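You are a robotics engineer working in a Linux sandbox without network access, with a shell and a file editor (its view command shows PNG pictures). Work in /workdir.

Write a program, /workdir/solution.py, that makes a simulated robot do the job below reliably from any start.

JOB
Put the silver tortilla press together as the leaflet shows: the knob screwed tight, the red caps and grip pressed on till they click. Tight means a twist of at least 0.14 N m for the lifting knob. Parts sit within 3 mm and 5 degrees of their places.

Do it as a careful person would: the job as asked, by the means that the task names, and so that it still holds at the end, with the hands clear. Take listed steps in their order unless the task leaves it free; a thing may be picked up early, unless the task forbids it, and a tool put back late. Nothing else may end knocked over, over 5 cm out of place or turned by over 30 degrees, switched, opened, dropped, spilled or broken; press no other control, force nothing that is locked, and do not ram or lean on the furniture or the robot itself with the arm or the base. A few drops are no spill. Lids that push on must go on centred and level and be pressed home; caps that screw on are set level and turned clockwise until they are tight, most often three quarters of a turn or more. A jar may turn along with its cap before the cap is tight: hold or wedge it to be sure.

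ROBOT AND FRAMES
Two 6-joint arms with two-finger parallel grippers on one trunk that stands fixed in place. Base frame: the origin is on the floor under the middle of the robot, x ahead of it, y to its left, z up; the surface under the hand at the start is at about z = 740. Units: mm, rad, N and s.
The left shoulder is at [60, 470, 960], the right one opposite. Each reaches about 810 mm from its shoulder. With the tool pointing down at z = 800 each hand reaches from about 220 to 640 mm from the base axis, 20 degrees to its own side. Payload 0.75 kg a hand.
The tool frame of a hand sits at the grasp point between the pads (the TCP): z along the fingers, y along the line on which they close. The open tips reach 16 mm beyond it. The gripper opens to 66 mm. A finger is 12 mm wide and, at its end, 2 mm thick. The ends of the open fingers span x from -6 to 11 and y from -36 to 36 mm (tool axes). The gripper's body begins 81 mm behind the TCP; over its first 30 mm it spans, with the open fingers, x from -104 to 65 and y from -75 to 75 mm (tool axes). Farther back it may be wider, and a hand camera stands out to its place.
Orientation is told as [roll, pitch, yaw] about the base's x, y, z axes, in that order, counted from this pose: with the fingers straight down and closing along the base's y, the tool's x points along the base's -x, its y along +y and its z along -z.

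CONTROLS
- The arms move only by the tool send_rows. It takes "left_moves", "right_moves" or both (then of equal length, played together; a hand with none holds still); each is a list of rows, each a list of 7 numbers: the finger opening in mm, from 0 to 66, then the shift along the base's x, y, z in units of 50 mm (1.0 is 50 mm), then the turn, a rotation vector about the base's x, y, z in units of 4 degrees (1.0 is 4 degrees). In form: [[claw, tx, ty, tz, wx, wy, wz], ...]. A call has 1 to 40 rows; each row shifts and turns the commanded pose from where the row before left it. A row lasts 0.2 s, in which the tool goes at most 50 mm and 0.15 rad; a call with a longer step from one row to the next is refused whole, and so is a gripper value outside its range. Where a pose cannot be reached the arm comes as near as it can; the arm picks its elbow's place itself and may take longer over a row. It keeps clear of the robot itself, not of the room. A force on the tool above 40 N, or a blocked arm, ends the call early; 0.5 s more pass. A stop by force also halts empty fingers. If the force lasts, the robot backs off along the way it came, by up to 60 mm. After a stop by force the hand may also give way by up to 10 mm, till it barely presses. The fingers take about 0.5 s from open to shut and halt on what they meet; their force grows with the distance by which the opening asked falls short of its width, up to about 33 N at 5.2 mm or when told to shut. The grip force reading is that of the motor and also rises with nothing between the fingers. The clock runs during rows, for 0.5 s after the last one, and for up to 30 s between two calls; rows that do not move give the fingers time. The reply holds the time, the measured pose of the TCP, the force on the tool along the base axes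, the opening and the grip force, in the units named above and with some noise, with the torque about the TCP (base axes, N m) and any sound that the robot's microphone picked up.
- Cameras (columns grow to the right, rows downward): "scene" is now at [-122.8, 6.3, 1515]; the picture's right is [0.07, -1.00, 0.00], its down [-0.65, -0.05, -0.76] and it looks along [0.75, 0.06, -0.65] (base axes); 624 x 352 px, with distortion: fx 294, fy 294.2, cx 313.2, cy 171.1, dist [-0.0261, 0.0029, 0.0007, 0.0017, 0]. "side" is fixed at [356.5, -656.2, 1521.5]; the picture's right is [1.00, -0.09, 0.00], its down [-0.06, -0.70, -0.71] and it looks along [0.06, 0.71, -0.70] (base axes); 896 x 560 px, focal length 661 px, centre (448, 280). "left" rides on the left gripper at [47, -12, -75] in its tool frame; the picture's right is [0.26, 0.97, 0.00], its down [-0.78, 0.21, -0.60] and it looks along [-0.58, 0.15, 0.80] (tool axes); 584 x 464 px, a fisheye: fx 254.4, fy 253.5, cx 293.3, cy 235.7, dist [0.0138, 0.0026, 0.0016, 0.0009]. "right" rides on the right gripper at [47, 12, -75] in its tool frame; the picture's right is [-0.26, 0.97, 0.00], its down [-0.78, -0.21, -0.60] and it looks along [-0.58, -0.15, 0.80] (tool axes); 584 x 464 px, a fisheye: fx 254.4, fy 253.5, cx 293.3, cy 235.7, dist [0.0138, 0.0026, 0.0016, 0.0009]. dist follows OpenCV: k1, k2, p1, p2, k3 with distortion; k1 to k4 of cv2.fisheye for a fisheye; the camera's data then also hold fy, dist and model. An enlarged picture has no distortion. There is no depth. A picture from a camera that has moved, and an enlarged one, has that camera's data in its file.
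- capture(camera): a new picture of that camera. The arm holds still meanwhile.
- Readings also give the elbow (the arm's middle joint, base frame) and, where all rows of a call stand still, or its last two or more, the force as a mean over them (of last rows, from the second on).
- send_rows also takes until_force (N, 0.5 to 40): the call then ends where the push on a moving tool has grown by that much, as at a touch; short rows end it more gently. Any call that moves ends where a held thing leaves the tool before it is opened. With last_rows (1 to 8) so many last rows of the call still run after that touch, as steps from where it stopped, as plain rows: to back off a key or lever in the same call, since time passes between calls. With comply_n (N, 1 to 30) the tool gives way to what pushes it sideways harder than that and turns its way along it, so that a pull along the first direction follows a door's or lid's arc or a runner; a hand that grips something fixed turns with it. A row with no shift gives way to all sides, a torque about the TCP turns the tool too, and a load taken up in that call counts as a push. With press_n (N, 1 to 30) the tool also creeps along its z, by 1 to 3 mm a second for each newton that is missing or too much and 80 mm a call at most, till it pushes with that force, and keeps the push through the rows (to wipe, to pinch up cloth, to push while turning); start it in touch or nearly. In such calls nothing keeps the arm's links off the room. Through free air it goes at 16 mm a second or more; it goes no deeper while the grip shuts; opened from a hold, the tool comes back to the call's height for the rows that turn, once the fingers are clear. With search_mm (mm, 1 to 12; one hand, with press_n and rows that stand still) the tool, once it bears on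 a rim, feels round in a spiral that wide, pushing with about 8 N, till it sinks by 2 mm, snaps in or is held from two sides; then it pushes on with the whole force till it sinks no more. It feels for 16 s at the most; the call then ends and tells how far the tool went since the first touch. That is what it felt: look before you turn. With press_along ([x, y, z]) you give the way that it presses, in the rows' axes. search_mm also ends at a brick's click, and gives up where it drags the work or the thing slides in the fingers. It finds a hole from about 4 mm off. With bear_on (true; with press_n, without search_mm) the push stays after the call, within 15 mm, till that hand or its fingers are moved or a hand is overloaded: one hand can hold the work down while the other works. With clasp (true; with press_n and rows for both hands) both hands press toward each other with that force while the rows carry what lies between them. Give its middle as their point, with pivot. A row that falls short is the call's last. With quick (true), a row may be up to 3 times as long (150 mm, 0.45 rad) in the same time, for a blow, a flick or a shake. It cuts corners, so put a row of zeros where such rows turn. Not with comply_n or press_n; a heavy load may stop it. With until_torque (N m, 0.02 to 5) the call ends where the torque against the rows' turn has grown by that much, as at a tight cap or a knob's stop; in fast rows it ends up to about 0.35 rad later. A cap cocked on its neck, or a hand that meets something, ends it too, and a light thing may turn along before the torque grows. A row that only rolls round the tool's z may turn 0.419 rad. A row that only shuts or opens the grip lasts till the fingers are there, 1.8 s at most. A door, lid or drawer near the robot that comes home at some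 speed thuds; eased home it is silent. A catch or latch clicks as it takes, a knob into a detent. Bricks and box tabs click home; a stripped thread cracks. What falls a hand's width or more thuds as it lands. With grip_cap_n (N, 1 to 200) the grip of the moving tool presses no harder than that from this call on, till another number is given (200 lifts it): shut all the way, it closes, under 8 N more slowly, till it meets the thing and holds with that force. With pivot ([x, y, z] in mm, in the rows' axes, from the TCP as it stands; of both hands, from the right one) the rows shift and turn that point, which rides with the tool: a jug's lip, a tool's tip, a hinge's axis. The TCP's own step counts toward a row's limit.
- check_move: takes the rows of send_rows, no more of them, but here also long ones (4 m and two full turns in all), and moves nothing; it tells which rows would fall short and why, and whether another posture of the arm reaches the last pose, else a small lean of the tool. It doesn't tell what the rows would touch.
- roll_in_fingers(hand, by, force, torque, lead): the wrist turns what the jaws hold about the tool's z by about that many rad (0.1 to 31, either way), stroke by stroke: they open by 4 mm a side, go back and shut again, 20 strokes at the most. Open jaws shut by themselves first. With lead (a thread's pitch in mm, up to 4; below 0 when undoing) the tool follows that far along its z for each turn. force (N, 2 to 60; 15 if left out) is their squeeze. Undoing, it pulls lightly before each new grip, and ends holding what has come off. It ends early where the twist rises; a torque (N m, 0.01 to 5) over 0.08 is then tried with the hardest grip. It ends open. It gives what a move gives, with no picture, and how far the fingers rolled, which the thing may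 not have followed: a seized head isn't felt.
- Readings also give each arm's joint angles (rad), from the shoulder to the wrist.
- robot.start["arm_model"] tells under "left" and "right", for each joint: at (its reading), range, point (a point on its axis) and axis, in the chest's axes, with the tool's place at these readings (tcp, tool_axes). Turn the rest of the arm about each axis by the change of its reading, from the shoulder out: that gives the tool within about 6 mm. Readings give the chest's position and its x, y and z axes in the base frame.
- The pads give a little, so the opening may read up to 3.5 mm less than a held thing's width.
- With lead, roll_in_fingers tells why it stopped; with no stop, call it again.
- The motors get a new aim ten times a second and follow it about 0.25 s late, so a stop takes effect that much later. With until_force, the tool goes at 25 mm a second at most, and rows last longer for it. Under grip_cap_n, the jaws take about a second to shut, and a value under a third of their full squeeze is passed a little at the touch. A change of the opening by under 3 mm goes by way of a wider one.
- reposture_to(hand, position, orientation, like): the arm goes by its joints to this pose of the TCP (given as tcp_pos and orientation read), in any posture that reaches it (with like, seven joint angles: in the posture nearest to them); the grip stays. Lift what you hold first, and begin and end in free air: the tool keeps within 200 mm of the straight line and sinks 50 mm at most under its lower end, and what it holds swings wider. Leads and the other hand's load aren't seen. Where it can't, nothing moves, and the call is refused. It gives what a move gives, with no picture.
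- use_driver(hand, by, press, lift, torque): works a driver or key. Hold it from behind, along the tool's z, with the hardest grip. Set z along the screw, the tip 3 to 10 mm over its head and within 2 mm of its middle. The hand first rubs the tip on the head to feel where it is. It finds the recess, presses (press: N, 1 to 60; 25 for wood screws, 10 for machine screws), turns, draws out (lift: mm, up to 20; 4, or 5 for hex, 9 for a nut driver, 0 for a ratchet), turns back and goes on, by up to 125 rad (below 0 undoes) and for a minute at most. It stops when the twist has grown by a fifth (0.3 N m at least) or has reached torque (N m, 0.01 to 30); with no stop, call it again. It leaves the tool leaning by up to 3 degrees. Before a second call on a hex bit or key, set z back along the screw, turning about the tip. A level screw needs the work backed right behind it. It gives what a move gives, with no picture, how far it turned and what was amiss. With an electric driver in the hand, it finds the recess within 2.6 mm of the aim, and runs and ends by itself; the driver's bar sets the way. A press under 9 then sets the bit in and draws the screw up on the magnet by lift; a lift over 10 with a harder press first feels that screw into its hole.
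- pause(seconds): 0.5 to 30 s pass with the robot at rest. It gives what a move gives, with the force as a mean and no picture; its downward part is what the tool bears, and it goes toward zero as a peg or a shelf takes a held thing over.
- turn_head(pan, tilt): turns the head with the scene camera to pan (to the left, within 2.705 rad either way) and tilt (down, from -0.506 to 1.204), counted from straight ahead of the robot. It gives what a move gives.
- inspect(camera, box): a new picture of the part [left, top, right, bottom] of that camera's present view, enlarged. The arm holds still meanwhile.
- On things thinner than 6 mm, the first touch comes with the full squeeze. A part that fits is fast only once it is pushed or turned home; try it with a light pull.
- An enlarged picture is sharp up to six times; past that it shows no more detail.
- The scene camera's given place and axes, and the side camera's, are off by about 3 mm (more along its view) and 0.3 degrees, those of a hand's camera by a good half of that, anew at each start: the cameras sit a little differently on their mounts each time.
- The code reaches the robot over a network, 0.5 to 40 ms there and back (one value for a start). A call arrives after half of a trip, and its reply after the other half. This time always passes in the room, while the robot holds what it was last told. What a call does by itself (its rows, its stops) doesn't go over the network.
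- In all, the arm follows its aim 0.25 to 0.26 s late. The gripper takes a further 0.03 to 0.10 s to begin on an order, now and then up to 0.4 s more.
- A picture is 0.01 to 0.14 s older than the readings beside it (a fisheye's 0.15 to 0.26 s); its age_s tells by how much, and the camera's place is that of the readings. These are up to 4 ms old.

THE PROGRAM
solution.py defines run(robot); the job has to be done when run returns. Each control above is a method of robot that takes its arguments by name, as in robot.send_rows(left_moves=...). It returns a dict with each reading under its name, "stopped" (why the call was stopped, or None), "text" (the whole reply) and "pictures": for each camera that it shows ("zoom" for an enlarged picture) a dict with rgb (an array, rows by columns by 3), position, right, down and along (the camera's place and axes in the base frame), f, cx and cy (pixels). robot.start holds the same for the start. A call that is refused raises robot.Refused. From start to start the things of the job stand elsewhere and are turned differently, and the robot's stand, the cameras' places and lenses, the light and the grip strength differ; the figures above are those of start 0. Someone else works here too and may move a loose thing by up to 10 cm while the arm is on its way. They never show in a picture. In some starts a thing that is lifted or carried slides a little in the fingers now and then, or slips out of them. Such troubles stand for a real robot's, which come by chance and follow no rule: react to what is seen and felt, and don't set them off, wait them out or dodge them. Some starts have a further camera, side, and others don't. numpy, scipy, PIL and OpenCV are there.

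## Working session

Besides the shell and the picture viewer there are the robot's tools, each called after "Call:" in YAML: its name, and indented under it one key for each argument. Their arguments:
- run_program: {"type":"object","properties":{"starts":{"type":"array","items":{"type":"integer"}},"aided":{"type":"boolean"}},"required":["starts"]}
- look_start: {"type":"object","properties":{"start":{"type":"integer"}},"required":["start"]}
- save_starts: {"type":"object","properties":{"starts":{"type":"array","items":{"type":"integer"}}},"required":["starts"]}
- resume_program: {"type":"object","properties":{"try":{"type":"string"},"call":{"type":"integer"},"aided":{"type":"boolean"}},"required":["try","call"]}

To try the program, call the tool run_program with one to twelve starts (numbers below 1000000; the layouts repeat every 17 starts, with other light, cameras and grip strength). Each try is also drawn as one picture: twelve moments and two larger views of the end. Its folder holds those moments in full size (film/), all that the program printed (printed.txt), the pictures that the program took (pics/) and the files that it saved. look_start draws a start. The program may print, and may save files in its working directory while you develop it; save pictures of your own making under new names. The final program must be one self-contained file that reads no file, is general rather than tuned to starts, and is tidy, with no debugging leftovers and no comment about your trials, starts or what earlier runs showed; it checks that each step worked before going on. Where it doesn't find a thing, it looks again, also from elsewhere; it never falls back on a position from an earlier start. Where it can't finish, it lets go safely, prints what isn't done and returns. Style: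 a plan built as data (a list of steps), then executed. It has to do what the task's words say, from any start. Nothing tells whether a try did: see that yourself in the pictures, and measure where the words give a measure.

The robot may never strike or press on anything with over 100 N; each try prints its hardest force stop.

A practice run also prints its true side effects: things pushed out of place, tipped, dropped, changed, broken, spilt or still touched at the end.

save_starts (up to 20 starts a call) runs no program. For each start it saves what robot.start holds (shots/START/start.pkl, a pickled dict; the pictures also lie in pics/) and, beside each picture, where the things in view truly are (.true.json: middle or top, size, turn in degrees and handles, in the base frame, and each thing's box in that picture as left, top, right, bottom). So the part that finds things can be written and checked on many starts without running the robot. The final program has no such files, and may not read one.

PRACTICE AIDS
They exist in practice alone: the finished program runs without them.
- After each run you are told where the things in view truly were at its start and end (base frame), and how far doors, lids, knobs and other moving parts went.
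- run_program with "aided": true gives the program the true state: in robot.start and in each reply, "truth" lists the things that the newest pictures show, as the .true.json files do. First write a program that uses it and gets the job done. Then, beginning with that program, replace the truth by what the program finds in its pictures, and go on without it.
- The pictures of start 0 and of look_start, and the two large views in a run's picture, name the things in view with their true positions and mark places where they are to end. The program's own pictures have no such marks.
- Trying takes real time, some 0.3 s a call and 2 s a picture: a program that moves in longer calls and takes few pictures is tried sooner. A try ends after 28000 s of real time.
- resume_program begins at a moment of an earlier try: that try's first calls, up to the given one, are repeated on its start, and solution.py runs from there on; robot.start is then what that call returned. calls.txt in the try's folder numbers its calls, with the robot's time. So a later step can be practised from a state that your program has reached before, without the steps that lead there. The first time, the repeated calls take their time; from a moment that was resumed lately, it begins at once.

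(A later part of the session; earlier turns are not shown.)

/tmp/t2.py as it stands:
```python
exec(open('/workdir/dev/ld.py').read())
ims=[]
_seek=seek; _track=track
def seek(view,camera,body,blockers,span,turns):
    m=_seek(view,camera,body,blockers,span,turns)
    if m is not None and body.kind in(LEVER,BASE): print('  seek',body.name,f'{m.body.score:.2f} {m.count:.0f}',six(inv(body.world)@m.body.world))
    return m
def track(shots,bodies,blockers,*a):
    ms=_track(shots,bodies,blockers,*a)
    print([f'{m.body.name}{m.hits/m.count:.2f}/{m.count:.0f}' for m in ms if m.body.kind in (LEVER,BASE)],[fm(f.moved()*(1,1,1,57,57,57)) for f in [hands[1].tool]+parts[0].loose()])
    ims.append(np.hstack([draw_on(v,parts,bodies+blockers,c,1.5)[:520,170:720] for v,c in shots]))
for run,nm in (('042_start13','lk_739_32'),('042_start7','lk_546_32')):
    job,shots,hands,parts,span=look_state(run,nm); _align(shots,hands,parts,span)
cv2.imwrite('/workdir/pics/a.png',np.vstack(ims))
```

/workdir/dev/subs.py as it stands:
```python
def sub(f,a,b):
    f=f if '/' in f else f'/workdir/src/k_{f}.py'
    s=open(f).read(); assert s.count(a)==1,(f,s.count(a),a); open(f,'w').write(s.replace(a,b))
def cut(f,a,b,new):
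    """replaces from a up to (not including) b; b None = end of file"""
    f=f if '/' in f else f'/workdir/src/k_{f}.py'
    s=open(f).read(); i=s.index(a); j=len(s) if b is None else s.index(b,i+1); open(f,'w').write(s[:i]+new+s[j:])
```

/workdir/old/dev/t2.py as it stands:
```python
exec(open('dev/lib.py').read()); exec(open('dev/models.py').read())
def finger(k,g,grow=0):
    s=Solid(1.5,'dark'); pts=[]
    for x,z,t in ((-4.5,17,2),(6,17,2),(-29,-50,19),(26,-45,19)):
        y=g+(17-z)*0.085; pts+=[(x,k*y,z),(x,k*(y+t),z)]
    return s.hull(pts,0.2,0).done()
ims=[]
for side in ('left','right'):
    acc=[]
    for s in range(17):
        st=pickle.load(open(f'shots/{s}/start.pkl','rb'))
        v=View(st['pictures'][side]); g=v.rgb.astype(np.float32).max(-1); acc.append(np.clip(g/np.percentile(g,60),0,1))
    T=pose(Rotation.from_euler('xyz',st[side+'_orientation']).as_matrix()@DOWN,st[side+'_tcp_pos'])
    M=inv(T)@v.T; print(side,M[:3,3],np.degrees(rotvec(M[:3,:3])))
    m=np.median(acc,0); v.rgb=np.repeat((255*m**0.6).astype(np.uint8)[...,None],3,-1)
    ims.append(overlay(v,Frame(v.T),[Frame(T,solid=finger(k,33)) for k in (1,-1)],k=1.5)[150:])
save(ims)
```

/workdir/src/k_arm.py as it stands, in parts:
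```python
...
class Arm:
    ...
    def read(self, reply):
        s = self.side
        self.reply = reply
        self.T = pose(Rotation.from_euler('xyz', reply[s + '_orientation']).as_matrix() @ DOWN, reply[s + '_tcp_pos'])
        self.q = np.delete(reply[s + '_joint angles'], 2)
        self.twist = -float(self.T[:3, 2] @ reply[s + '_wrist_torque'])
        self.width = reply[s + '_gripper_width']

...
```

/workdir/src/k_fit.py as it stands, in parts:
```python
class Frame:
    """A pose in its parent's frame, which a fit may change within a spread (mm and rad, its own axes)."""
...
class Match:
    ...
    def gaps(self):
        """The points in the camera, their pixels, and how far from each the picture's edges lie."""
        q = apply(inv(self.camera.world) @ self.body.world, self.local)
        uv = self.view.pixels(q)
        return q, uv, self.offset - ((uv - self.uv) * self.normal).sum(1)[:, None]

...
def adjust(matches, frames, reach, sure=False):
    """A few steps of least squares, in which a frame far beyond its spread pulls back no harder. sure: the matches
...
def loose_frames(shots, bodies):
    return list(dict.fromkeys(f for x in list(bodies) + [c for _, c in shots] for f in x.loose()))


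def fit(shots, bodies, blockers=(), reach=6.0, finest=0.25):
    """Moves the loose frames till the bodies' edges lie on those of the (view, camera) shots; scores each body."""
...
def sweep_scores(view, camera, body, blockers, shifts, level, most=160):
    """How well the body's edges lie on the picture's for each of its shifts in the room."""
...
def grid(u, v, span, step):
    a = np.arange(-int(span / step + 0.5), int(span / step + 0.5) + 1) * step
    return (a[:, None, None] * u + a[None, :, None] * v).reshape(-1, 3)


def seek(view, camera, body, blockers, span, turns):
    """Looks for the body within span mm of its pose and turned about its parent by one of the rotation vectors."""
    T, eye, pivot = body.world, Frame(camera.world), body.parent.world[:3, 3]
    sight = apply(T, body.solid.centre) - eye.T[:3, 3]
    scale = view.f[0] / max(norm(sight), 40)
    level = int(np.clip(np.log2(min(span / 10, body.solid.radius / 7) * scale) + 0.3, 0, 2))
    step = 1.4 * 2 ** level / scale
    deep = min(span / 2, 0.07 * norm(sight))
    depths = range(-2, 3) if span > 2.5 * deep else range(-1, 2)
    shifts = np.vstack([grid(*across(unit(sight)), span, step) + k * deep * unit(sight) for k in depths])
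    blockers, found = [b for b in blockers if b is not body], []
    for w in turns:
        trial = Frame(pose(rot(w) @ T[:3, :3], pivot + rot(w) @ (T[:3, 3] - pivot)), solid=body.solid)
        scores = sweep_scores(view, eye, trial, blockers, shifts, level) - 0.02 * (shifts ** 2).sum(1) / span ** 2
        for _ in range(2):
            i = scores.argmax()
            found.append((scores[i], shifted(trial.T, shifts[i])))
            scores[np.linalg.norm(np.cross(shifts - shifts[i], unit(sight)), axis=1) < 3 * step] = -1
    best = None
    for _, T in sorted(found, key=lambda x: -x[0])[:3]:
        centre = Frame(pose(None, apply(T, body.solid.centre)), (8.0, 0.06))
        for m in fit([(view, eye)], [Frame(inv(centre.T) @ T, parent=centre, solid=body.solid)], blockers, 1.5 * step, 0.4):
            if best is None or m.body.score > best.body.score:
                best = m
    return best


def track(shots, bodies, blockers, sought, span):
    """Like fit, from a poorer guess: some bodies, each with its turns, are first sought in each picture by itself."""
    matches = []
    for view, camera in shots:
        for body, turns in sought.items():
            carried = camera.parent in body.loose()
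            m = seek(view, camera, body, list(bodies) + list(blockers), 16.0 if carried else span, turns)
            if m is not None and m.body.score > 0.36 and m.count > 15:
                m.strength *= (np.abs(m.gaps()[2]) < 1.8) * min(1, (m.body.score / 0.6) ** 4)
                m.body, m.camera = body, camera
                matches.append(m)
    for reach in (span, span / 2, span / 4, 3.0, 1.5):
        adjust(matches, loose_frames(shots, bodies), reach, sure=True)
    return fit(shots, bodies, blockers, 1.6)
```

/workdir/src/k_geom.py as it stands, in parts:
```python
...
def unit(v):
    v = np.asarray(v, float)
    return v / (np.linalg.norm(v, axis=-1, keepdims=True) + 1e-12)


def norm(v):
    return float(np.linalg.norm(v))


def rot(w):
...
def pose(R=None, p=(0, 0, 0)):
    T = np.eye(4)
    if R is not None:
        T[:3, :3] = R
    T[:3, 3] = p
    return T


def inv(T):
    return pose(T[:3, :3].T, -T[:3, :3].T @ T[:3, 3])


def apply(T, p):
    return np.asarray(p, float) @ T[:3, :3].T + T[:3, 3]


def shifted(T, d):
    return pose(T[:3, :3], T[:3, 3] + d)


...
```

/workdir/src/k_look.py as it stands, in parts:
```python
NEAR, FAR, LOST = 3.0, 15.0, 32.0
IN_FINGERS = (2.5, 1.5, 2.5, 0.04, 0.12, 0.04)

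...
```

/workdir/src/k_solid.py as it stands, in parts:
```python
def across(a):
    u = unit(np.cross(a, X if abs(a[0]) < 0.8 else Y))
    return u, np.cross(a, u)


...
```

View /workdir/pics/a.png

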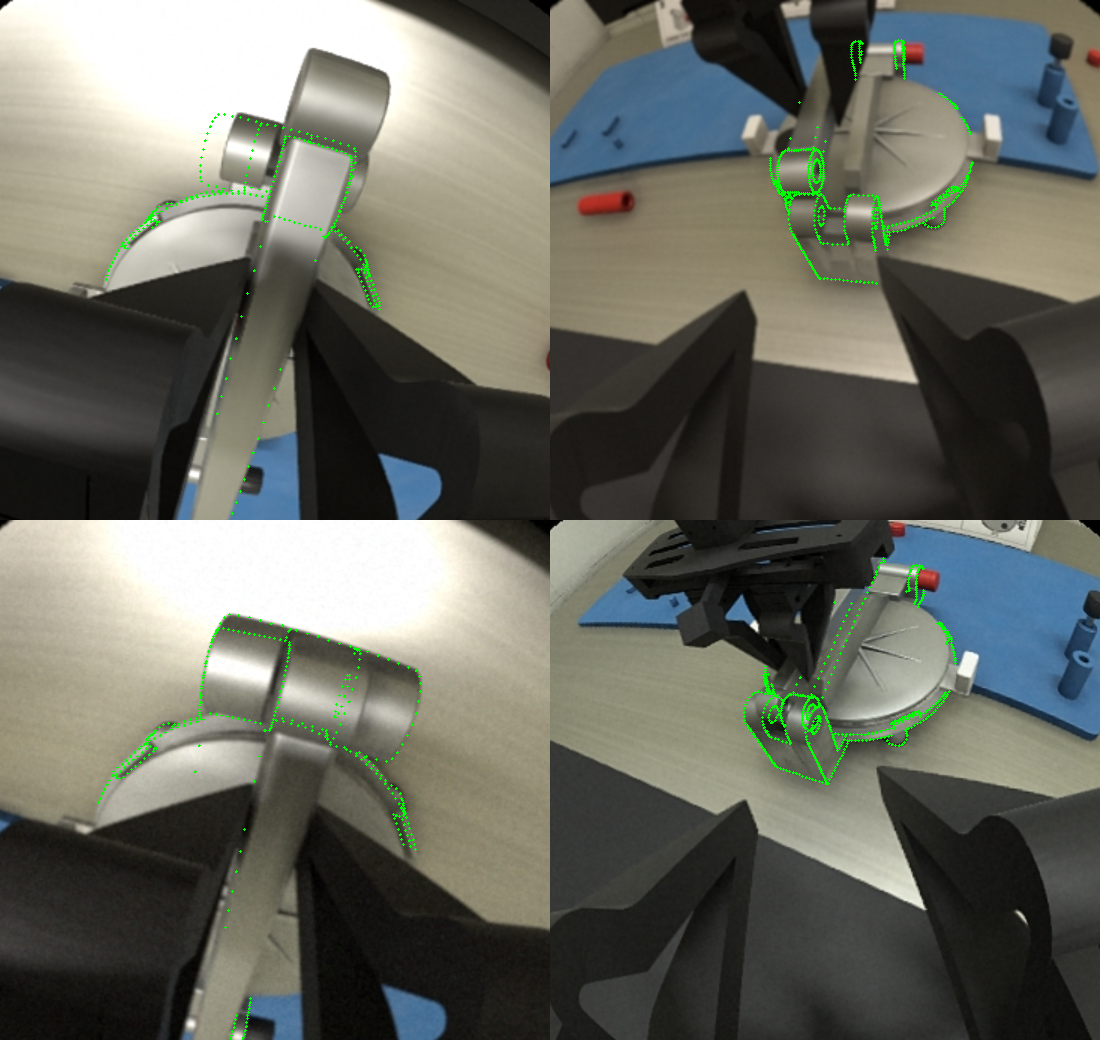

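```bash
cd /workdir; cat > /tmp/e6.py <<'E'
exec(open('/workdir/dev/subs.py').read())
cut('fit','def seek(',None,'''def seek(view, camera, body, blockers, span, turns):
    """Looks for the body within span mm of its pose, and turned about its parent by one of the rotation vectors.

    One that the camera's own hand carries can only have slid between the pads. Gives the best match."""
    T, eye, pivot = body.world, Frame(camera.world), body.parent.world
    carried, sight = camera.parent in body.loose(), apply(T, body.solid.centre) - eye.T[:3, 3]
    scale = view.f[0] / max(norm(sight), 40)
    level = int(np.clip(np.log2(min(span / 10, body.solid.radius / 7) * scale) + 0.3, 0, 2))
    step = 1.4 * 2 ** level / scale
    if carried:
        shifts = grid(pivot[:3, 0], pivot[:3, 2] / 2, span, step / 1.5)
    else:
        deep = min(span / 2, 0.07 * norm(sight))
        depths = range(-2, 3) if span > 2.5 * deep else range(-1, 2)
        shifts = np.vstack([grid(*across(unit(sight)), span, step) + k * deep * unit(sight) for k in depths])
    blockers, found = [b for b in blockers if b is not body], []
    for w in turns:
        trial = Frame(pose(rot(w) @ pivot[:3, :3], pivot[:3, 3]) @ body.T, solid=body.solid)
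        scores = sweep_scores(view, eye, trial, blockers, shifts, level) - 0.02 * (shifts ** 2).sum(1) / span ** 2 - 0.1 * w @ w
        for _ in range(2):
            i = scores.argmax()
            found.append((scores[i], shifted(trial.T, shifts[i])))
            scores[np.linalg.norm(np.cross(shifts - shifts[i], unit(sight)), axis=1) < 3 * step] = -1
    best = None
    for _, T in sorted(found, key=lambda x: -x[0])[:6 if carried else 3]:
        loose = Frame(T @ inv(body.T), body.parent.spread) if carried else Frame(pose(None, apply(T, body.solid.centre)), (8.0, 0.06))
        for m in fit([(view, eye)], [Frame(inv(loose.T) @ T, parent=loose, solid=body.solid)], blockers, 1.5 * step, 0.4):
            if best is None or m.body.score > best.body.score:
                best = m
    return best


def track(shots, bodies, blockers, sought, span):
    """Like fit, from a poorer guess: some bodies, each with its turns, are first sought in each picture by itself."""
    matches, frames = [], loose_frames(shots, bodies)
    for carried in (True, False):
        for view, camera, body in [(v, c, b) for v, c in shots for b in sought if (c.parent in b.loose()) == carried]:
            m = seek(view, camera, body, list(bodies) + list(blockers), 18.0 if carried else span, sought[body])
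            if m is not None and m.body.score > 0.36 and m.count > 15:
                m.strength *= (np.abs(m.gaps()[2]) < 1.8) * min(1, (m.body.score / 0.6) ** 4)
                m.body, m.camera = body, camera
                matches.append(m)
        for reach in (span, span / 2, span / 4, 3.0, 1.5):
            adjust(matches, frames, reach, sure=True)
    return fit(shots, bodies, blockers, 1.6)
''')
sub('look','IN_FINGERS = (2.5, 1.5, 2.5, 0.04, 0.12, 0.04)','IN_FINGERS = (2.5, 0.8, 2.5, 0.03, 0.12, 0.03)')
E
python3 /tmp/e6.py; python3 dev/bench.py none 042_start3 042_start13 & python3 dev/bench.py none 042_start7 042_start5; wait; python3 /tmp/t2.py
```

```text
none 15 ok [14, 13] score [np.float64(0.956), np.float64(0.924)] diff [ 0.3  4.2  6.2 28.2]
13/739:0.71,0.36 13/815:0.46,0.46
none 17 ok [15, 15] score [np.float64(0.912), np.float64(0.911)] diff [ 1.2  7.5 10.5 15.8]
7/546:0.65,0.65 7/584:0.93,0.54 5/922:0.14,0.70 5/934:0.25,0.26
  seek lever 0.66 103 (0.1 -19.2 8.4 1.9 0.5 -0.3)
  seek base 0.56 139 (2.6 7.1 -5.9 -1.1 -3.5 2.0)
  seek base 0.45 316 (9.9 1.9 -6.7 -0.8 -0.5 -0.3)
  seek lever 0.40 216 (6.6 5.8 -6.5 -15.0 0.5 0.3)
['base0.44/159', 'lever0.58/105', 'base0.43/329', 'lever0.36/160'] ['(0.9 -4.6 -1.0 0.6 1.3 -1.2)', '(0.6 -3.6 -2.6 -1.8 1.1 -0.5)', '(19.7 -0.3 -7.3 -0.2 -1.0 -0.0)']
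  seek lever 0.50 101 (0.1 3.6 0.5 -1.9 0.5 0.3)
  seek base 0.42 72 (3.8 19.2 -30.7 3.2 0.1 -0.3)
  seek base 0.52 347 (-0.5 0.1 0.5 0.1 0.8 -0.3)
  seek lever 0.32 45 (11.9 3.1 -22.7 23.0 -0.7 1.1)
['base0.49/203', 'lever0.37/102', 'base0.52/346', 'lever0.43/169'] ['(0.6 0.0 -0.3 0.0 -0.2 -0.1)', '(0.2 0.1 1.2 -0.4 -0.3 0.2)', '(-0.9 -0.3 -0.8 -1.0 1.9 -0.4)']
```

```bash
cd /workdir && ls && wc -l src/*.py && cat dev/mk.sh && ls runs | tail -20
```

```text
__pycache__
dev
old
pics
runs
shots
solution.py
src
start0
   146 src/k_arm.py
    92 src/k_cam.py
   187 src/k_find.py
   205 src/k_fit.py
    75 src/k_geom.py
   166 src/k_hand.py
   137 src/k_haul.py
   293 src/k_job.py
    61 src/k_kin.py
    70 src/k_kinds.py
    88 src/k_look.py
    90 src/k_parts.py
   274 src/k_plan.py
   154 src/k_room.py
   161 src/k_solid.py
   408 src/k_steps.py
  2607 total
#!/bin/bash
# mk.sh [dev files...]: builds solution.py from src (+ dev hooks if any file is given)
cd /workdir && python3 - "$@" <<'P'
import sys,os
mods='geom cam solid fit kin arm parts kinds room hand find look plan haul job steps'.split()
t='\n\n'.join(open(f'src/k_{m}.py').read() for m in mods if os.path.exists(f'src/k_{m}.py'))
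for f in sys.argv[1:]:
    if f.endswith('.pkl'):
        import base64; t+='\nimport base64\nSTATE=pickle.loads(base64.b64decode(%r))\n'%base64.b64encode(open(f,'rb').read())
    else: t+='\n\n'+open(f).read()
open('solution.py','w').write(t)
P
python3 -m py_compile solution.py
038_start7
038_start8
039_start10
039_start11
039_start12
039_start13
039_start14
039_start15
039_start16
039_start9
040_start0
040_start3
040_start7
041_start0
041_start3
041_start7
042_start13
042_start3
042_start5
042_start7
```

```bash
cd /workdir && cat src/k_steps.py
```

```text
PECKS = [0 * Z, 0 * Z] + [r * turn(a)[:3, 0] for r, first in ((2.6, 0), (4.6, 0), (3.6, 45)) for a in first + vec(0, 180, 90, 270)]
SOFT_GRIP, FIRM_GRIP, FULL_GRIP, TIGHT = 15, 23, 200, 0.24


def misfit(part):
    """How far a seated part's middle is from its place (mm) and how far it is turned (degrees)."""
    off = inv(part.seat.T) @ part.T
    turned = np.arccos(min(off[2, 2], 1.0)) if part.kind.round else norm(rotvec(off[:3, :3]))
    return norm(apply(off, part.solid.centre) - part.solid.centre), np.degrees(turned)


def lies_true(part, within):
    shift, turned = misfit(part)
    return shift < within and turned < 3.5


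class Fitting:
    """A held part on its way into its seat. Places are those of its tip, in the seat's axes."""

    def __init__(self, job, seat, hold):
        self.job, self.seat, self.hold, self.hand = job, seat, hold, hold.hand
        self.part, self.on, self.eyes = hold.hand.held, job.seated(seat.on), [hold.hand]

    @property
    def frame(self):
        return self.on.world @ self.seat.T @ pose(None, self.seat.tip)

    def tool(self, place, roll=0.0):
        tip = pose(None, self.seat.tip)
        return self.frame @ pose(rot(Y * np.radians(-roll)), place) @ inv(tip) @ self.hold.turn @ inv(self.part.T)

    def error(self, point=None):
        """Where the tip, or another point of the part, is from where it belongs."""
        point = self.seat.tip if point is None else point
        return apply(inv(self.on.world @ self.seat.T) @ self.part.world @ inv(self.hold.turn), point) - point

    def look(self, span=NEAR):
        look(self.eyes, [self.part, self.job.base], span)

    def steer(self, place, roll=0.0, within=0.8):
        self.hand.slide(self.tool(place, roll), step=6.0, within=within, point=apply(self.part.T, self.seat.tip))
        self.note()

    def push(self, place, roll=0.0):
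        self.hand.slide(self.tool(place, roll), step=2.5, touching=True)
        self.note()

    def note(self):
        self.hand.way_out = (self.seat.mouth + 15 - self.error()[2]) * self.frame[:3, 2]

    def watch(self, sides, spot, busy, nearest):
        """Has the other hand's camera watch a spot of the base, from one of the sides."""
        other, T = self.hand.other, self.job.base.world
        sides = sides @ T[:3, :3].T - 0.25 * other.chain.sign * Y
        place = lookout(other, apply(T, spot), sides, np.vstack([self.hold.spheres, *busy]), nearest)
        if place is not None:
            other.go(place, 10.0)
            self.eyes.append(other)

    def back_up(self):
        """Has the other hand hold what the part goes on."""
        take(self.hand.other, self.on, self.hold.helper)
        self.eyes.append(self.hand.other)

    def come_in(self):
        """Brings the part before its seat, and the other hand to back the work or to watch it."""
        seat = self.seat
        self.hand.go(self.tool(seat.hover * Z))
        if seat.backed:
            self.back_up()
        elif seat is LOWER_SEAT:
            self.watch(seat.views, seat.spot, [], 170)
        elif seat is not KNOB_SEAT:
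            sweep = [as_spheres(self.part.points(self.tool(d * Z) @ self.part.T), 1.0) for d in (0, seat.hover)]
            self.watch(seat.views, seat.spot, sweep, 85)
        self.look(LOST)
        slip = self.part.T @ self.hold.grasp.T
        if norm(apply(slip, PINCH) - PINCH) > 8 or norm(rotvec(slip[:3, :3])) > 0.35:
            raise Trouble(f'the {self.part.name} has slid too far in the fingers')

    def enter_fork(self):
        """A knuckle fits its fork too closely to drop in: it goes in rolled, feels for one ear and is set straight."""
        roll = 7.0 if self.part.kind is LEVER else 5.0
        first = min((1, -1), key=lambda k: self.hand.chain.stretch(self.tool(30 * Z, k * roll)))
        for k, aside in ((first, 0), (first, 2), (-first, 0)):
            self.steer(((4 + aside) * k, 0, 35), k * roll, 1.5)
            self.look()
            self.steer(((4 + aside) * k, 0, 29), k * roll)
            for x, z, share in ((4 + aside, 20.5, 1), (-6, 16.5, 1), (-4, 12, 0.7)):
                self.push((x * k, 0, z), k * roll * share)
            self.look()
            if self.error()[2] < 19.5:
                return self.push(6 * Z)
            self.push(35 * Z)
        raise Trouble(f'the {self.part.name} does not go between the ears')

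    def set_down(self, height):
        """Floats the part just over its seat, corrects, and lowers it."""
        for _ in range(3):
            self.look()
            self.hand.slide(self.tool(height * Z), step=5.0, within=0.7, point=PINCH)
            self.push(-3 * Z)
            self.look()
            if max(norm(self.error(p) * (1, 1, 0.4)) for p in (self.seat.tip, self.part.solid.centre)) < 1.7:
                return
            self.push(height * Z)
        self.push(-3 * Z)

    def insert(self, depth):
        """Slides the part in along its axis to within that depth of home; where it sticks, it is tried a little aside."""
        self.steer((self.seat.mouth + 6) * Z, within=1.2)
        self.look()
        pecks, line, deepest = list(PECKS), 0 * Z, self.seat.mouth
        while pecks:
            aside, goal = line + pecks.pop(0), min(self.error()[2] + 4, self.seat.mouth + 3)
            self.steer(aside + goal * Z, within=0.7)
            goal = self.error()[2]
            while self.error()[2] - goal < 5.5 and goal > depth - 7:
                goal = max(self.error()[2] - 10, depth - 7)
                self.push(aside * np.clip(goal / (0.8 * deepest), 0, 1) + goal * Z)
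            self.look()
            if self.error()[2] < depth:
                return
            if self.error()[2] < deepest - 3.5:
                pecks, line, deepest = list(PECKS), self.error() * (0.8, 0.8, 0), self.error()[2]
        raise Trouble(f'the {self.part.name} does not slide home')

    def squeeze(self, force, from_here=False):
        """The two hands push the part and the work together."""
        hands, axis = (self.hand, self.hand.other), self.frame[:3, 2]
        hands[0].exert, hands[1].exert = -force * axis, force * axis
        rows = [hand.rows([hand.q + hand.trim if from_here else hand.aim] * 3) for hand in hands]
        rows = [r + [r[0][:1] + [0] * 6] * (max(map(len, rows)) - len(r)) for r in rows]
        reply = self.job.robot.send_rows(**{hand.side + '_moves': r for hand, r in zip(hands, rows)})
        for hand in hands:
            hand.read(reply)
            if reply['stopped']:
                hand.rest()
        return not reply['stopped']

    def click(self):
        """Presses harder and harder till the part clicks and a little beyond, then eases off without any pull on it."""
        room, self.part.seat = self.job.room, self.seat
        for force in range(3, 31, 3):
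            clicked = room.latched
            if not self.squeeze(force) or clicked and force >= 15:
                break
        self.squeeze(3, from_here=True)
        self.look()
        room.latched = self.error()[2] < (3.5 if room.latched else 1.0)
        for hand in self.eyes:
            hand.claw = hand.grasp.width + 14
        self.squeeze(1)

    def leave(self):
        """Lets the part go in its seat and looks at it."""
        self.part.attach(self.on, inv(self.on.world) @ self.part.world @ inv(self.hold.turn))
        self.part.seat = self.seat
        for hand in self.eyes:
            if hand.grasp is not None:
                hand.let_go()
        look(self.eyes, [self.job.base], FAR)


def bring(job, seat):
    fitting = Fitting(job, seat, job.fetch(seat))
    fitting.come_in()
    return fitting


def regrasp(job, seat, holds):
    """Takes hold again of a part in its seat."""
    part, hold = job.seated(seat), cheapest(holds.values())
    if hold is None:
        raise Trouble(f'no hand can take hold of the {part.name} in its place')
    hold.hand.other.go_home()
    take(hold.hand, part, hold)
    own(hold.hand, part, hold)
    part.seat = seat
    return Fitting(job, seat, hold)


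def haul_base(job, haul, drift):
    """Draws the base along; drift: that of the room when the haul was planned."""
    base, hand, room = job.base, haul.hold.hand, job.room
    hand.other.go_home()
    take(hand, base, haul.hold)
    own(hand, base, haul.hold)
    base.seat, lift = BASE_SEAT, (5.5 if haul.raised else 2.0) * Z
    poses = [shifted(T, room.drift - drift) for T in haul.poses]
    hand.exert = lift
    if haul.raised:
        hand.slide(haul.stance(poses[0]) @ haul.hold.T, step=4.0, within=3.0)
    for i in range(2, len(poses), 4):
        hand.exert, hand.wring = lift + 0.8 * vec(haul.force[i].real, haul.force[i].imag, 0), 0.8 * haul.wring[i]
        hand.slide(*[haul.stance(T) @ haul.hold.T for T in poses[i - 1:i + 3]], touching=True)
    hand.exert, hand.wring = 0 * Z, 0.0
    hand.slide(room.standing(poses[-1]) @ haul.hold.T, step=4.0, touching=True)
    base.attach(None, room.standing(base.world))
    hand.let_go()


def lifters_of(job, *without):
    """The hands that can get at the upper plate once the small parts and the given ones are out of the way."""
    bare = job.obstacles(*job.small([]), *without)
    return {hand for hand, _ in picks_of(job.hands, job.upper, bare) or slides_of(job.hands, job.upper, bare)}


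def bring_near(job, seat):
    """Clears the front of the bench and draws the base there, where both hands reach all round it."""
    base, upper, hands = job.base, job.upper, job.hands
    for _ in range(7):
        lifters, fixtures, job.station = lifters_of(job), job.fixtures(), None
        if lifters and station_cost(hands, base.T, fixtures, lifters, 0.8) < 20:
            job.station = base.T
            job.clear(job.zone())
            job.park(upper, job.zone(), ready=True)
            job.station = None
            return
        best, hauls, stays = np.inf, [], [] if lifters else [(inv(upper.T), upper.solid)]
        for cost, T in stations(hands, base, fixtures, stays, lifters or lifters_of(job, base) or hands):
            found = plan_hauls(hands, base, T, fixtures + stays)
            if found and cost + sum(haul.cost for haul in found) < best:
                best, hauls, job.station = cost + sum(haul.cost for haul in found), found, T
        if not hauls:
            break
        drift, zone = job.room.drift, job.zone()
        for haul in hauls:
            zone += [shadow(base.points(a), base.points(b)) for a, b in zip(haul.poses[::4], haul.poses[4::4])]
            zone += [shadow(haul.spheres[haul.spheres[:, 2] - haul.spheres[:, 3] < 800])]
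        for part in job.small([]):
            job.park(part, zone)
        for part in [upper] * bool(lifters) + [p for p in job.loose() if p.kind is PIN]:
            job.park(part, zone, ready=True)
        job.clear(zone, but=upper)
        haul_base(job, hauls[0], drift)
        job.survey()
    raise Trouble('the base cannot be brought to where both hands reach it')


def lay(job, seat):
    """Lays a plate or the lever in its place."""
    if job.seated(seat) is None:
        fitting = bring(job, seat)
        if seat is LOWER_SEAT:
            fitting.steer(12 * Z, within=1.5)
        else:
            fitting.enter_fork()
        fitting.set_down(7.0 if seat is LOWER_SEAT else 3.5)
        fitting.leave()
        if lies_true(fitting.part, 2.3):
            return
    centre(job, seat, 2.0)


def centre(job, seat, within=1.6, again=True):
    """Shifts a seated plate or lever within its play till it lies in the middle of its place."""
    part = job.seated(seat)
    for allowed in (within, within + 0.3, within + 0.6, 2.8):
        if again:
            job.look_over()
        if lies_true(part, allowed):
            return
        if allowed == 2.8:
            break
        grasps, again = part.kind.hauls if part.kind is LEVER else part.kind.grasps, True
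        fitting = regrasp(job, seat, all_holds(job.hands, grasps, part.kind, part.world, 8 * Z, job.obstacles(),
                                               play=15.0, roll=0.3, reach=LAY_REACH + 15, spare=0.4))
        fitting.hand.exert = part.kind.weight * Z
        fitting.watch(LOWER_SEAT.views, LOWER_SEAT.spot, [], 150)
        fitting.look(LOST)
        fitting.set_down(7.0 if seat is LOWER_SEAT else 2.0)
        fitting.leave()
    raise Trouble(f'the {part.name} does not lie true')


def slip_in(job, seat):
    """Slides a pin through its hinge, or the knob onto its stud."""
    if job.seated(seat) is None:
        fitting = bring(job, seat)
        fitting.insert(2.5 if seat.kind is PIN else 8.0)
        fitting.leave()


def press_on(job, seat):
    """Presses a cap or the grip on till it clicks, while the other hand holds the pin or the lever against it."""
    part, room = job.seated(seat), job.room
    if part is not None and part.fast:
        return
    if part is None:
        fitting = bring(job, seat)
    else:
        fitting = regrasp(job, seat, job.goals(seat))
        fitting.back_up()
        fitting.look(LOST)
    room.latched = False
    if part is None:
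        fitting.insert(8.0 if seat.kind is CAP else 20.0)
    fitting.click()
    with suppress(Unseen):
        fitting.leave()
    fitting.part.fast = room.latched
    if not room.latched:
        raise Trouble(f'the {fitting.part.name} has not clicked home')


def twist_home(hand):
    """Turns on in small steps with a firm grip; tells whether the twist rose to the tight one."""
    hand.grip(0, grip_cap_n=FIRM_GRIP)
    twists = [0.0]
    for _ in range(30):
        angle = hand.chain.sign * hand.aim[5] + 0.02
        if angle > 3.0:
            break
        hand.roll(angle, 0.02)
        twists.append(hand.twist)
        if np.mean(twists[-2:]) > TIGHT:
            return True
    return False


def screw_tight(job, seat):
    """Turns the knob stroke by stroke, the wrist's axis on the knob's, till it is tight."""
    knob = job.seated(seat)
    hold = cheapest(job.goals(seat).values())
    if hold is None:
        raise Trouble('no hand reaches the knob')
    hand = hold.hand
    hand.other.go_home()
    hand.claw = 46.0
    hand.go(back(knob.world @ hold.T, 18))
    seen = []
    for angle in (0.54, -2.6):
        hand.roll(angle, 0.3)
        look([hand], [job.base], FAR)
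        seen.append(hand.T @ inv(hand.now) @ knob.world)
    axis, hand.tool.T = unit(seen[0][:3, 2] + seen[1][:3, 2]), np.eye(4)
    point = np.mean([apply(T @ hold.T, PINCH[2] * Z) for T in seen], 0)
    R = tool_frame(-axis, hand.T[:3, 1])
    try:
        for stroke in range(16):
            depth = 2 + min(0.8 * stroke, max(knob.T[2, 3] - STUD[2], 0))
            hand.slide(pose(R, point + (PINCH[2] - depth) * axis), step=5.0, within=0.8, point=PINCH)
            hand.relax()
            hand.pinch(hold.grasp, grip_cap_n=SOFT_GRIP)
            hand.exert = -3 * axis
            if not hand.roll(2.5, 0.14, until_torque=0.12) and twist_home(hand):
                break
            hand.exert = 0 * axis
            hand.grip(44)
            hand.roll(-2.6, 0.3)
        else:
            raise Trouble('the knob does not get tight')
    finally:
        hand.relax()
        hand.grip(44, grip_cap_n=FULL_GRIP)
    hand.let_go()
    look([hand], [job.base], FAR)
    if misfit(knob)[0] > 3.0:
        raise Trouble('the knob has not gone down on its stud')


def check(job, seat):
    """Looks the finished press over."""
    centre(job, UPPER_SEAT, 2.0)
    centre(job, LEVER_SEAT, 1.5, again=False)


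PLAN = [
    ('set the base where both hands reach it', bring_near, BASE_SEAT),
    ('lay the lower plate on the base', lay, LOWER_SEAT),
    ('lay the upper plate between the low ears', lay, UPPER_SEAT),
    ('push a pin through the hinge', slip_in, HINGE_PIN),
    ('press a cap on the hinge pin', press_on, HINGE_CAP),
    ('set the knob on its stud', slip_in, KNOB_SEAT),
    ('screw the knob tight', screw_tight, KNOB_SEAT),
    ('centre the upper plate', centre, UPPER_SEAT),
    ('lay the lever between the tall ears', lay, LEVER_SEAT),
    ('push a pin through the lever', slip_in, PIVOT_PIN),
    ('press a cap on the lever pin', press_on, PIVOT_CAP),
    ('press the grip on the lever', press_on, GRIP_SEAT),
    ('look the press over', check, BASE_SEAT),
]


def carry_through(job, step, seat, fresh):
    """Does a step, after trouble again from a new survey; gives the last trouble if it cannot be done."""
    for attempt in range(7):
        try:
            if attempt or fresh:
                job.survey()
            return step(job, seat)
        except (Trouble, job.robot.Refused) as trouble:
            reason = str(trouble)
            job.recover()
    return reason


def run(robot):
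    job = Job(robot)
    for i, (name, step, seat) in enumerate(PLAN):
        reason = carry_through(job, step, seat, fresh=i == 0)
        if reason is not None:
            print(f'Could not {name}: {reason}.')
            print('Not done: ' + '; '.join(name for name, _, _ in PLAN[i:]) + '.')
            return
    job.recover()
    print('The tortilla press is put together.')
```

```bash
cd /workdir && cp -r src old/src_ctx7 && dev/mk.sh dev/hook.py && cat dev/hook.py && cat dev/s.sh dev/l.sh
```

```text
import io, os, pickle, sys, time, traceback
np.set_printoptions(precision=1, suppress=True, linewidth=200)
DEV = dict(calls=0, clock=0.0, truth={}, shots=0, t0=time.time(), job=None)
os.makedirs('ov', exist_ok=True)
def log(*a):
    with open('log.txt', 'a') as f: print(f"[{DEV['calls']} {DEV['clock']:.0f}/{time.time() - DEV['t0']:.0f}]", *a, file=f)
def fm(v, n=1): return '(' + ' '.join(f'{x:.{n}f}' for x in np.ravel(v)) + ')'
def six(T): return fm(np.r_[T[:3, 3], np.degrees(rotvec(T[:3, :3]))])
def where(T):
    tilt = np.degrees(np.arccos(np.clip(T[2, 2], -1, 1))); a = T[:3, 2] if 45 < tilt < 135 else T[:3, 0]
    return f'({T[0,3]:.0f},{T[1,3]:.0f},{T[2,3]:.0f} y{np.degrees(np.arctan2(a[1], a[0])):.0f} t{tilt:.0f})'
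class Counted:
    def __init__(s, r): s.r, s.start, s.Refused = r, r.start, r.Refused
    def __getattr__(s, name):
        def call(**k):
            DEV['calls'] += 1
            if time.time() - DEV['t0'] > MOST_TIME: raise KeyboardInterrupt
            r = getattr(s.r, name)(**k)
            DEV['clock'] = r.get('clock', DEV['clock'])
            if r.get('truth'): DEV['truth'] = r['truth']
            if r.get('stopped') or r.get('heard') or 'out of reach' in r['text']:
                log('  !', name, 'stopped:', r.get('stopped'), 'heard:', r.get('heard'), 'OOR' * ('out of reach' in r['text']))
            with open('calls.pk', 'ab') as f:
                pickle.dump((DEV['calls'], name, k, {a: b for a, b in r.items() if a not in ('pictures', 'arm_model')}), f)
            return r
        return call
def shared():
    d = {}
    for n, v in list(globals().items()):
        if isinstance(v, (type, Kind, Seat, Solid)) and not n.startswith('_'): d[n] = v
        if isinstance(v, Kind):
            d[n + '.solid'] = v.solid
            d.update({f'{n}.g{i}': g for i, g in enumerate(list(v.grasps) + list(v.hauls))})
    return {n: v for n, v in d.items() if not isinstance(v, type) or v.__module__ == Job.__module__}
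def dumps(job):
    ids = {id(v): n for n, v in shared().items()}; ids[id(DEV['job'].robot)] = 'robot'
    class P(pickle.Pickler):
        def persistent_id(s, o): return 'none' if isinstance(o, View) else ids.get(id(o))
        def reducer_override(s, o):
            if type(o).__module__ == Job.__module__ and not isinstance(o, type): return object.__new__, (type(o),), o.__dict__
            return NotImplemented
    for h in DEV['job'].hands: h.reply = {k: v for k, v in h.reply.items() if k not in ('pictures', 'arm_model')}
    b = io.BytesIO(); P(b).dump(job)
    return b.getvalue()
def save_state(job, i):
    pickle.dump((i, dumps(job)), open(f"st_{DEV['calls']}.pkl", 'wb'))
def load_state(robot, blob):
    d = dict(shared(), robot=robot, none=None)
    class U(pickle.Unpickler):
        def persistent_load(s, n): return d[n]
    job = U(io.BytesIO(blob)).load()
    j = job if isinstance(job, Job) else job[0]
    j.head.tiles = []
    for t in j.room.fixed + [s for h in j.hands for s in h.shapes()]: t.solid.cones = [c if len(c) == 5 else (*c, 50.0) for c in t.solid.cones]
    return job
def overlay(shots, bodies, blockers):
    ims = []
    for view, camera in shots:
        im = cv2.resize(view.rgb[..., ::-1], None, fx=2, fy=2, interpolation=cv2.INTER_CUBIC)
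        for b in bodies:
            q = visible_edges(view, camera, b, list(bodies) + blockers)[0]
            for u, v in view.pixels(q) * 2 + 0.5: cv2.circle(im, (int(u * 4), int(v * 4)), 4, (0, 255, 0) if b.parent is None or isinstance(b.parent, Part) else (0, 255, 255), -1, 8, 2)
        ims.append(im)
    DEV['shots'] += 1
    cv2.imwrite(f"ov/{DEV['calls']:04d}.jpg", np.hstack(ims), [cv2.IMWRITE_JPEG_QUALITY, 80])
_align = align
def align(shots, hands, parts, span):
    room = hands[0].room
    bodies = [p for p in room.parts if any(p.root is q.root for q in parts)]
    rel = [[inv(h.now) @ p.world for p in parts] for h in hands]
    blob = dumps((DEV['job'], [({k: x for k, x in v.__dict__.items() if k != 'levels'}, c) for v, c in shots], hands, parts, span))
    ok = _align(shots, hands, parts, span)
    if not ok or len(hands) > 1 and span > NEAR or min(p.score / p.kind.score for p in parts) < 0.8:
        open(f"lk_{DEV['calls']}_{span:.0f}.pk", 'wb').write(blob)
    moved = ' '.join(fm(apply(inv(hands[0].now) @ p.world, p.solid.centre) - apply(r, p.solid.centre)) for p, r in zip(parts, rel[0]))
    log('   look', ''.join(h.side[0] for h in hands), f'{span:.0f}', 'ok' if ok else 'FAIL', ' '.join(f'{p.name[:5]}:{p.score:.2f}/{p.count:.0f}' for p in bodies), moved,
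        'tool', ' '.join(six(h.tool.T) for h in hands), *(['held', six(h.held.T @ h.grasp.T)] for h in hands[:1] if h.held is not None and False),
        ''.join(' slip' + six(h.held.T @ h.grasp.T) for h in hands if h.held is not None))
    overlay(shots, bodies, hands[0].shapes() + hands[0].other.shapes())
    return ok
def traced(owner, name, before=None, after=None):
    old = owner[name] if isinstance(owner, dict) else getattr(owner, name)
    def new(*a, **k):
        if before: log(before(*a, **k))
        r = old(*a, **k)
        if after: log(after(*a, **k))
        return r
    owner.__setitem__(name, new) if isinstance(owner, dict) else setattr(owner, name, new)
G = globals()
traced(G, 'take', lambda h, p, hold: f' take {h.side} {p.name} {where(p.world)} s{hold.grasp.slant} c{hold.cost:.1f}',
       lambda h, p, hold: f'  pinched w{h.width:.1f} off {six(inv(p.world @ hold.T) @ h.now)}')
traced(G, 'put', lambda h, T: f' put {where(T)}')
traced(G, 'draw', lambda h, poses, f: f' draw to {where(poses[-1])}', lambda h, poses, f: f'  drawn {where(h.held.world)}')
traced(G, 'haul_base', lambda j, h, d: f' haul e{h.end} raised {h.raised} w{np.abs(h.wring).max():.0f} to {where(h.poses[-1])}', lambda j, h, d: f'  hauled {where(j.base.T)}')
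traced(Job, 'survey', None, lambda j: ' survey ' + ' '.join(f'{p.name[:5]}{where(p.world)}' for p in [j.base] + j.loose()) + f' drift {fm(j.room.drift)}')
traced(Fitting, 'steer', None, lambda s, p, *a, **k: f'  steer {fm(p)} -> {fm(s.error())}')
traced(Fitting, 'push', None, lambda s, p, *a, **k: f'  push {fm(p)} -> {fm(s.error())}')
traced(Fitting, 'look', None, lambda s, *a: f'    error {fm(s.error())} mid {fm(s.error(s.part.solid.centre))} base {where(s.job.base.T)}')
traced(Fitting, 'squeeze', None, lambda s, f, **k: f'  squeeze {f} -> {fm(s.error())} {s.job.room.latched}')
traced(Fitting, 'leave', None, lambda s: '  left; misfits ' + ' '.join(f'{p.name[:5]}{fm(misfit(p))}' for p in s.job.room.parts if p.seat not in (None, BASE_SEAT) and isinstance(p.parent, Part)))
traced(Job, 'look_over', None, lambda j: '  over; misfits ' + ' '.join(f'{p.name[:5]}{fm(misfit(p))}' for p in j.room.parts if p.seat not in (None, BASE_SEAT)))
traced(Hand, 'roll', None, lambda h, a, *b, **k: f'  roll {a:.2f} -> {h.q[5] * h.chain.sign:.2f} twist {h.twist:.2f} w{h.width:.1f}')
_recover = Job.recover
def recover(job):
    e = sys.exc_info()
    if e[1]:
        log('TROUBLE', e[1], '@', ' '.join(f.name for f in traceback.extract_tb(e[2])[1:] if f.name != 'new'))
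        print(f"[{DEV['calls']}]", str(e[1])[:80]); DEV['troubles'] = DEV.get('troubles', 0) + 1
        if DEV['troubles'] > MOST_TROUBLES: raise KeyboardInterrupt
    _recover(job)
Job.recover = recover
MOST_TROUBLES, LAST_STEP, MOST_TIME = 4, 99, 4200
def run(robot):
    robot = Counted(robot)
    first, job = (STATE[0], load_state(robot, STATE[1])) if 'STATE' in G else (0, Job(robot))
    DEV['job'] = job
    try:
        for i, (name, step, seat) in list(enumerate(PLAN))[first:LAST_STEP + 1]:
            log('STEP', i, name); save_state(job, i)
            reason = carry_through(job, step, seat, fresh=i == 0)
            if reason is not None:
                return print('FAILED', name, reason)
        save_state(job, i + 1)
        job.recover()
        print('DONE', f"real {time.time() - DEV['t0']:.0f}")
    except KeyboardInterrupt: print('gave up at', name)
    except Exception: log(traceback.format_exc()); print('CRASH', traceback.format_exc()[-120:])
#!/bin/bash
# s.sh RUN_startS a b : very compact log on one line
dev/l.sh $1 $2 $3 ${4:-130} | grep -v -E 'look [lr]+ 3 ok' | cut -d' ' -f1,3- | sed 's/ base ([^)]*)//; s/:\([0-9.]*\)\/[0-9]*/\1/g; s/\[//; s/ -> />/' | tr '\n' ';'; echo
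#!/bin/bash
# l.sh RUN_START from to [width]: log lines between two call numbers, compact
awk -v a=$2 -v b=$3 '{n=substr($1,2)+0} n>=a && n<=b' /workdir/runs/$1/log.txt | sed 's/ tool ([^)]*)\( ([^)]*)\)\?//; s/  */ /g; s/-0\.0/0/g; s/\.0\b//g' | cut -c1-${4:-170}
```

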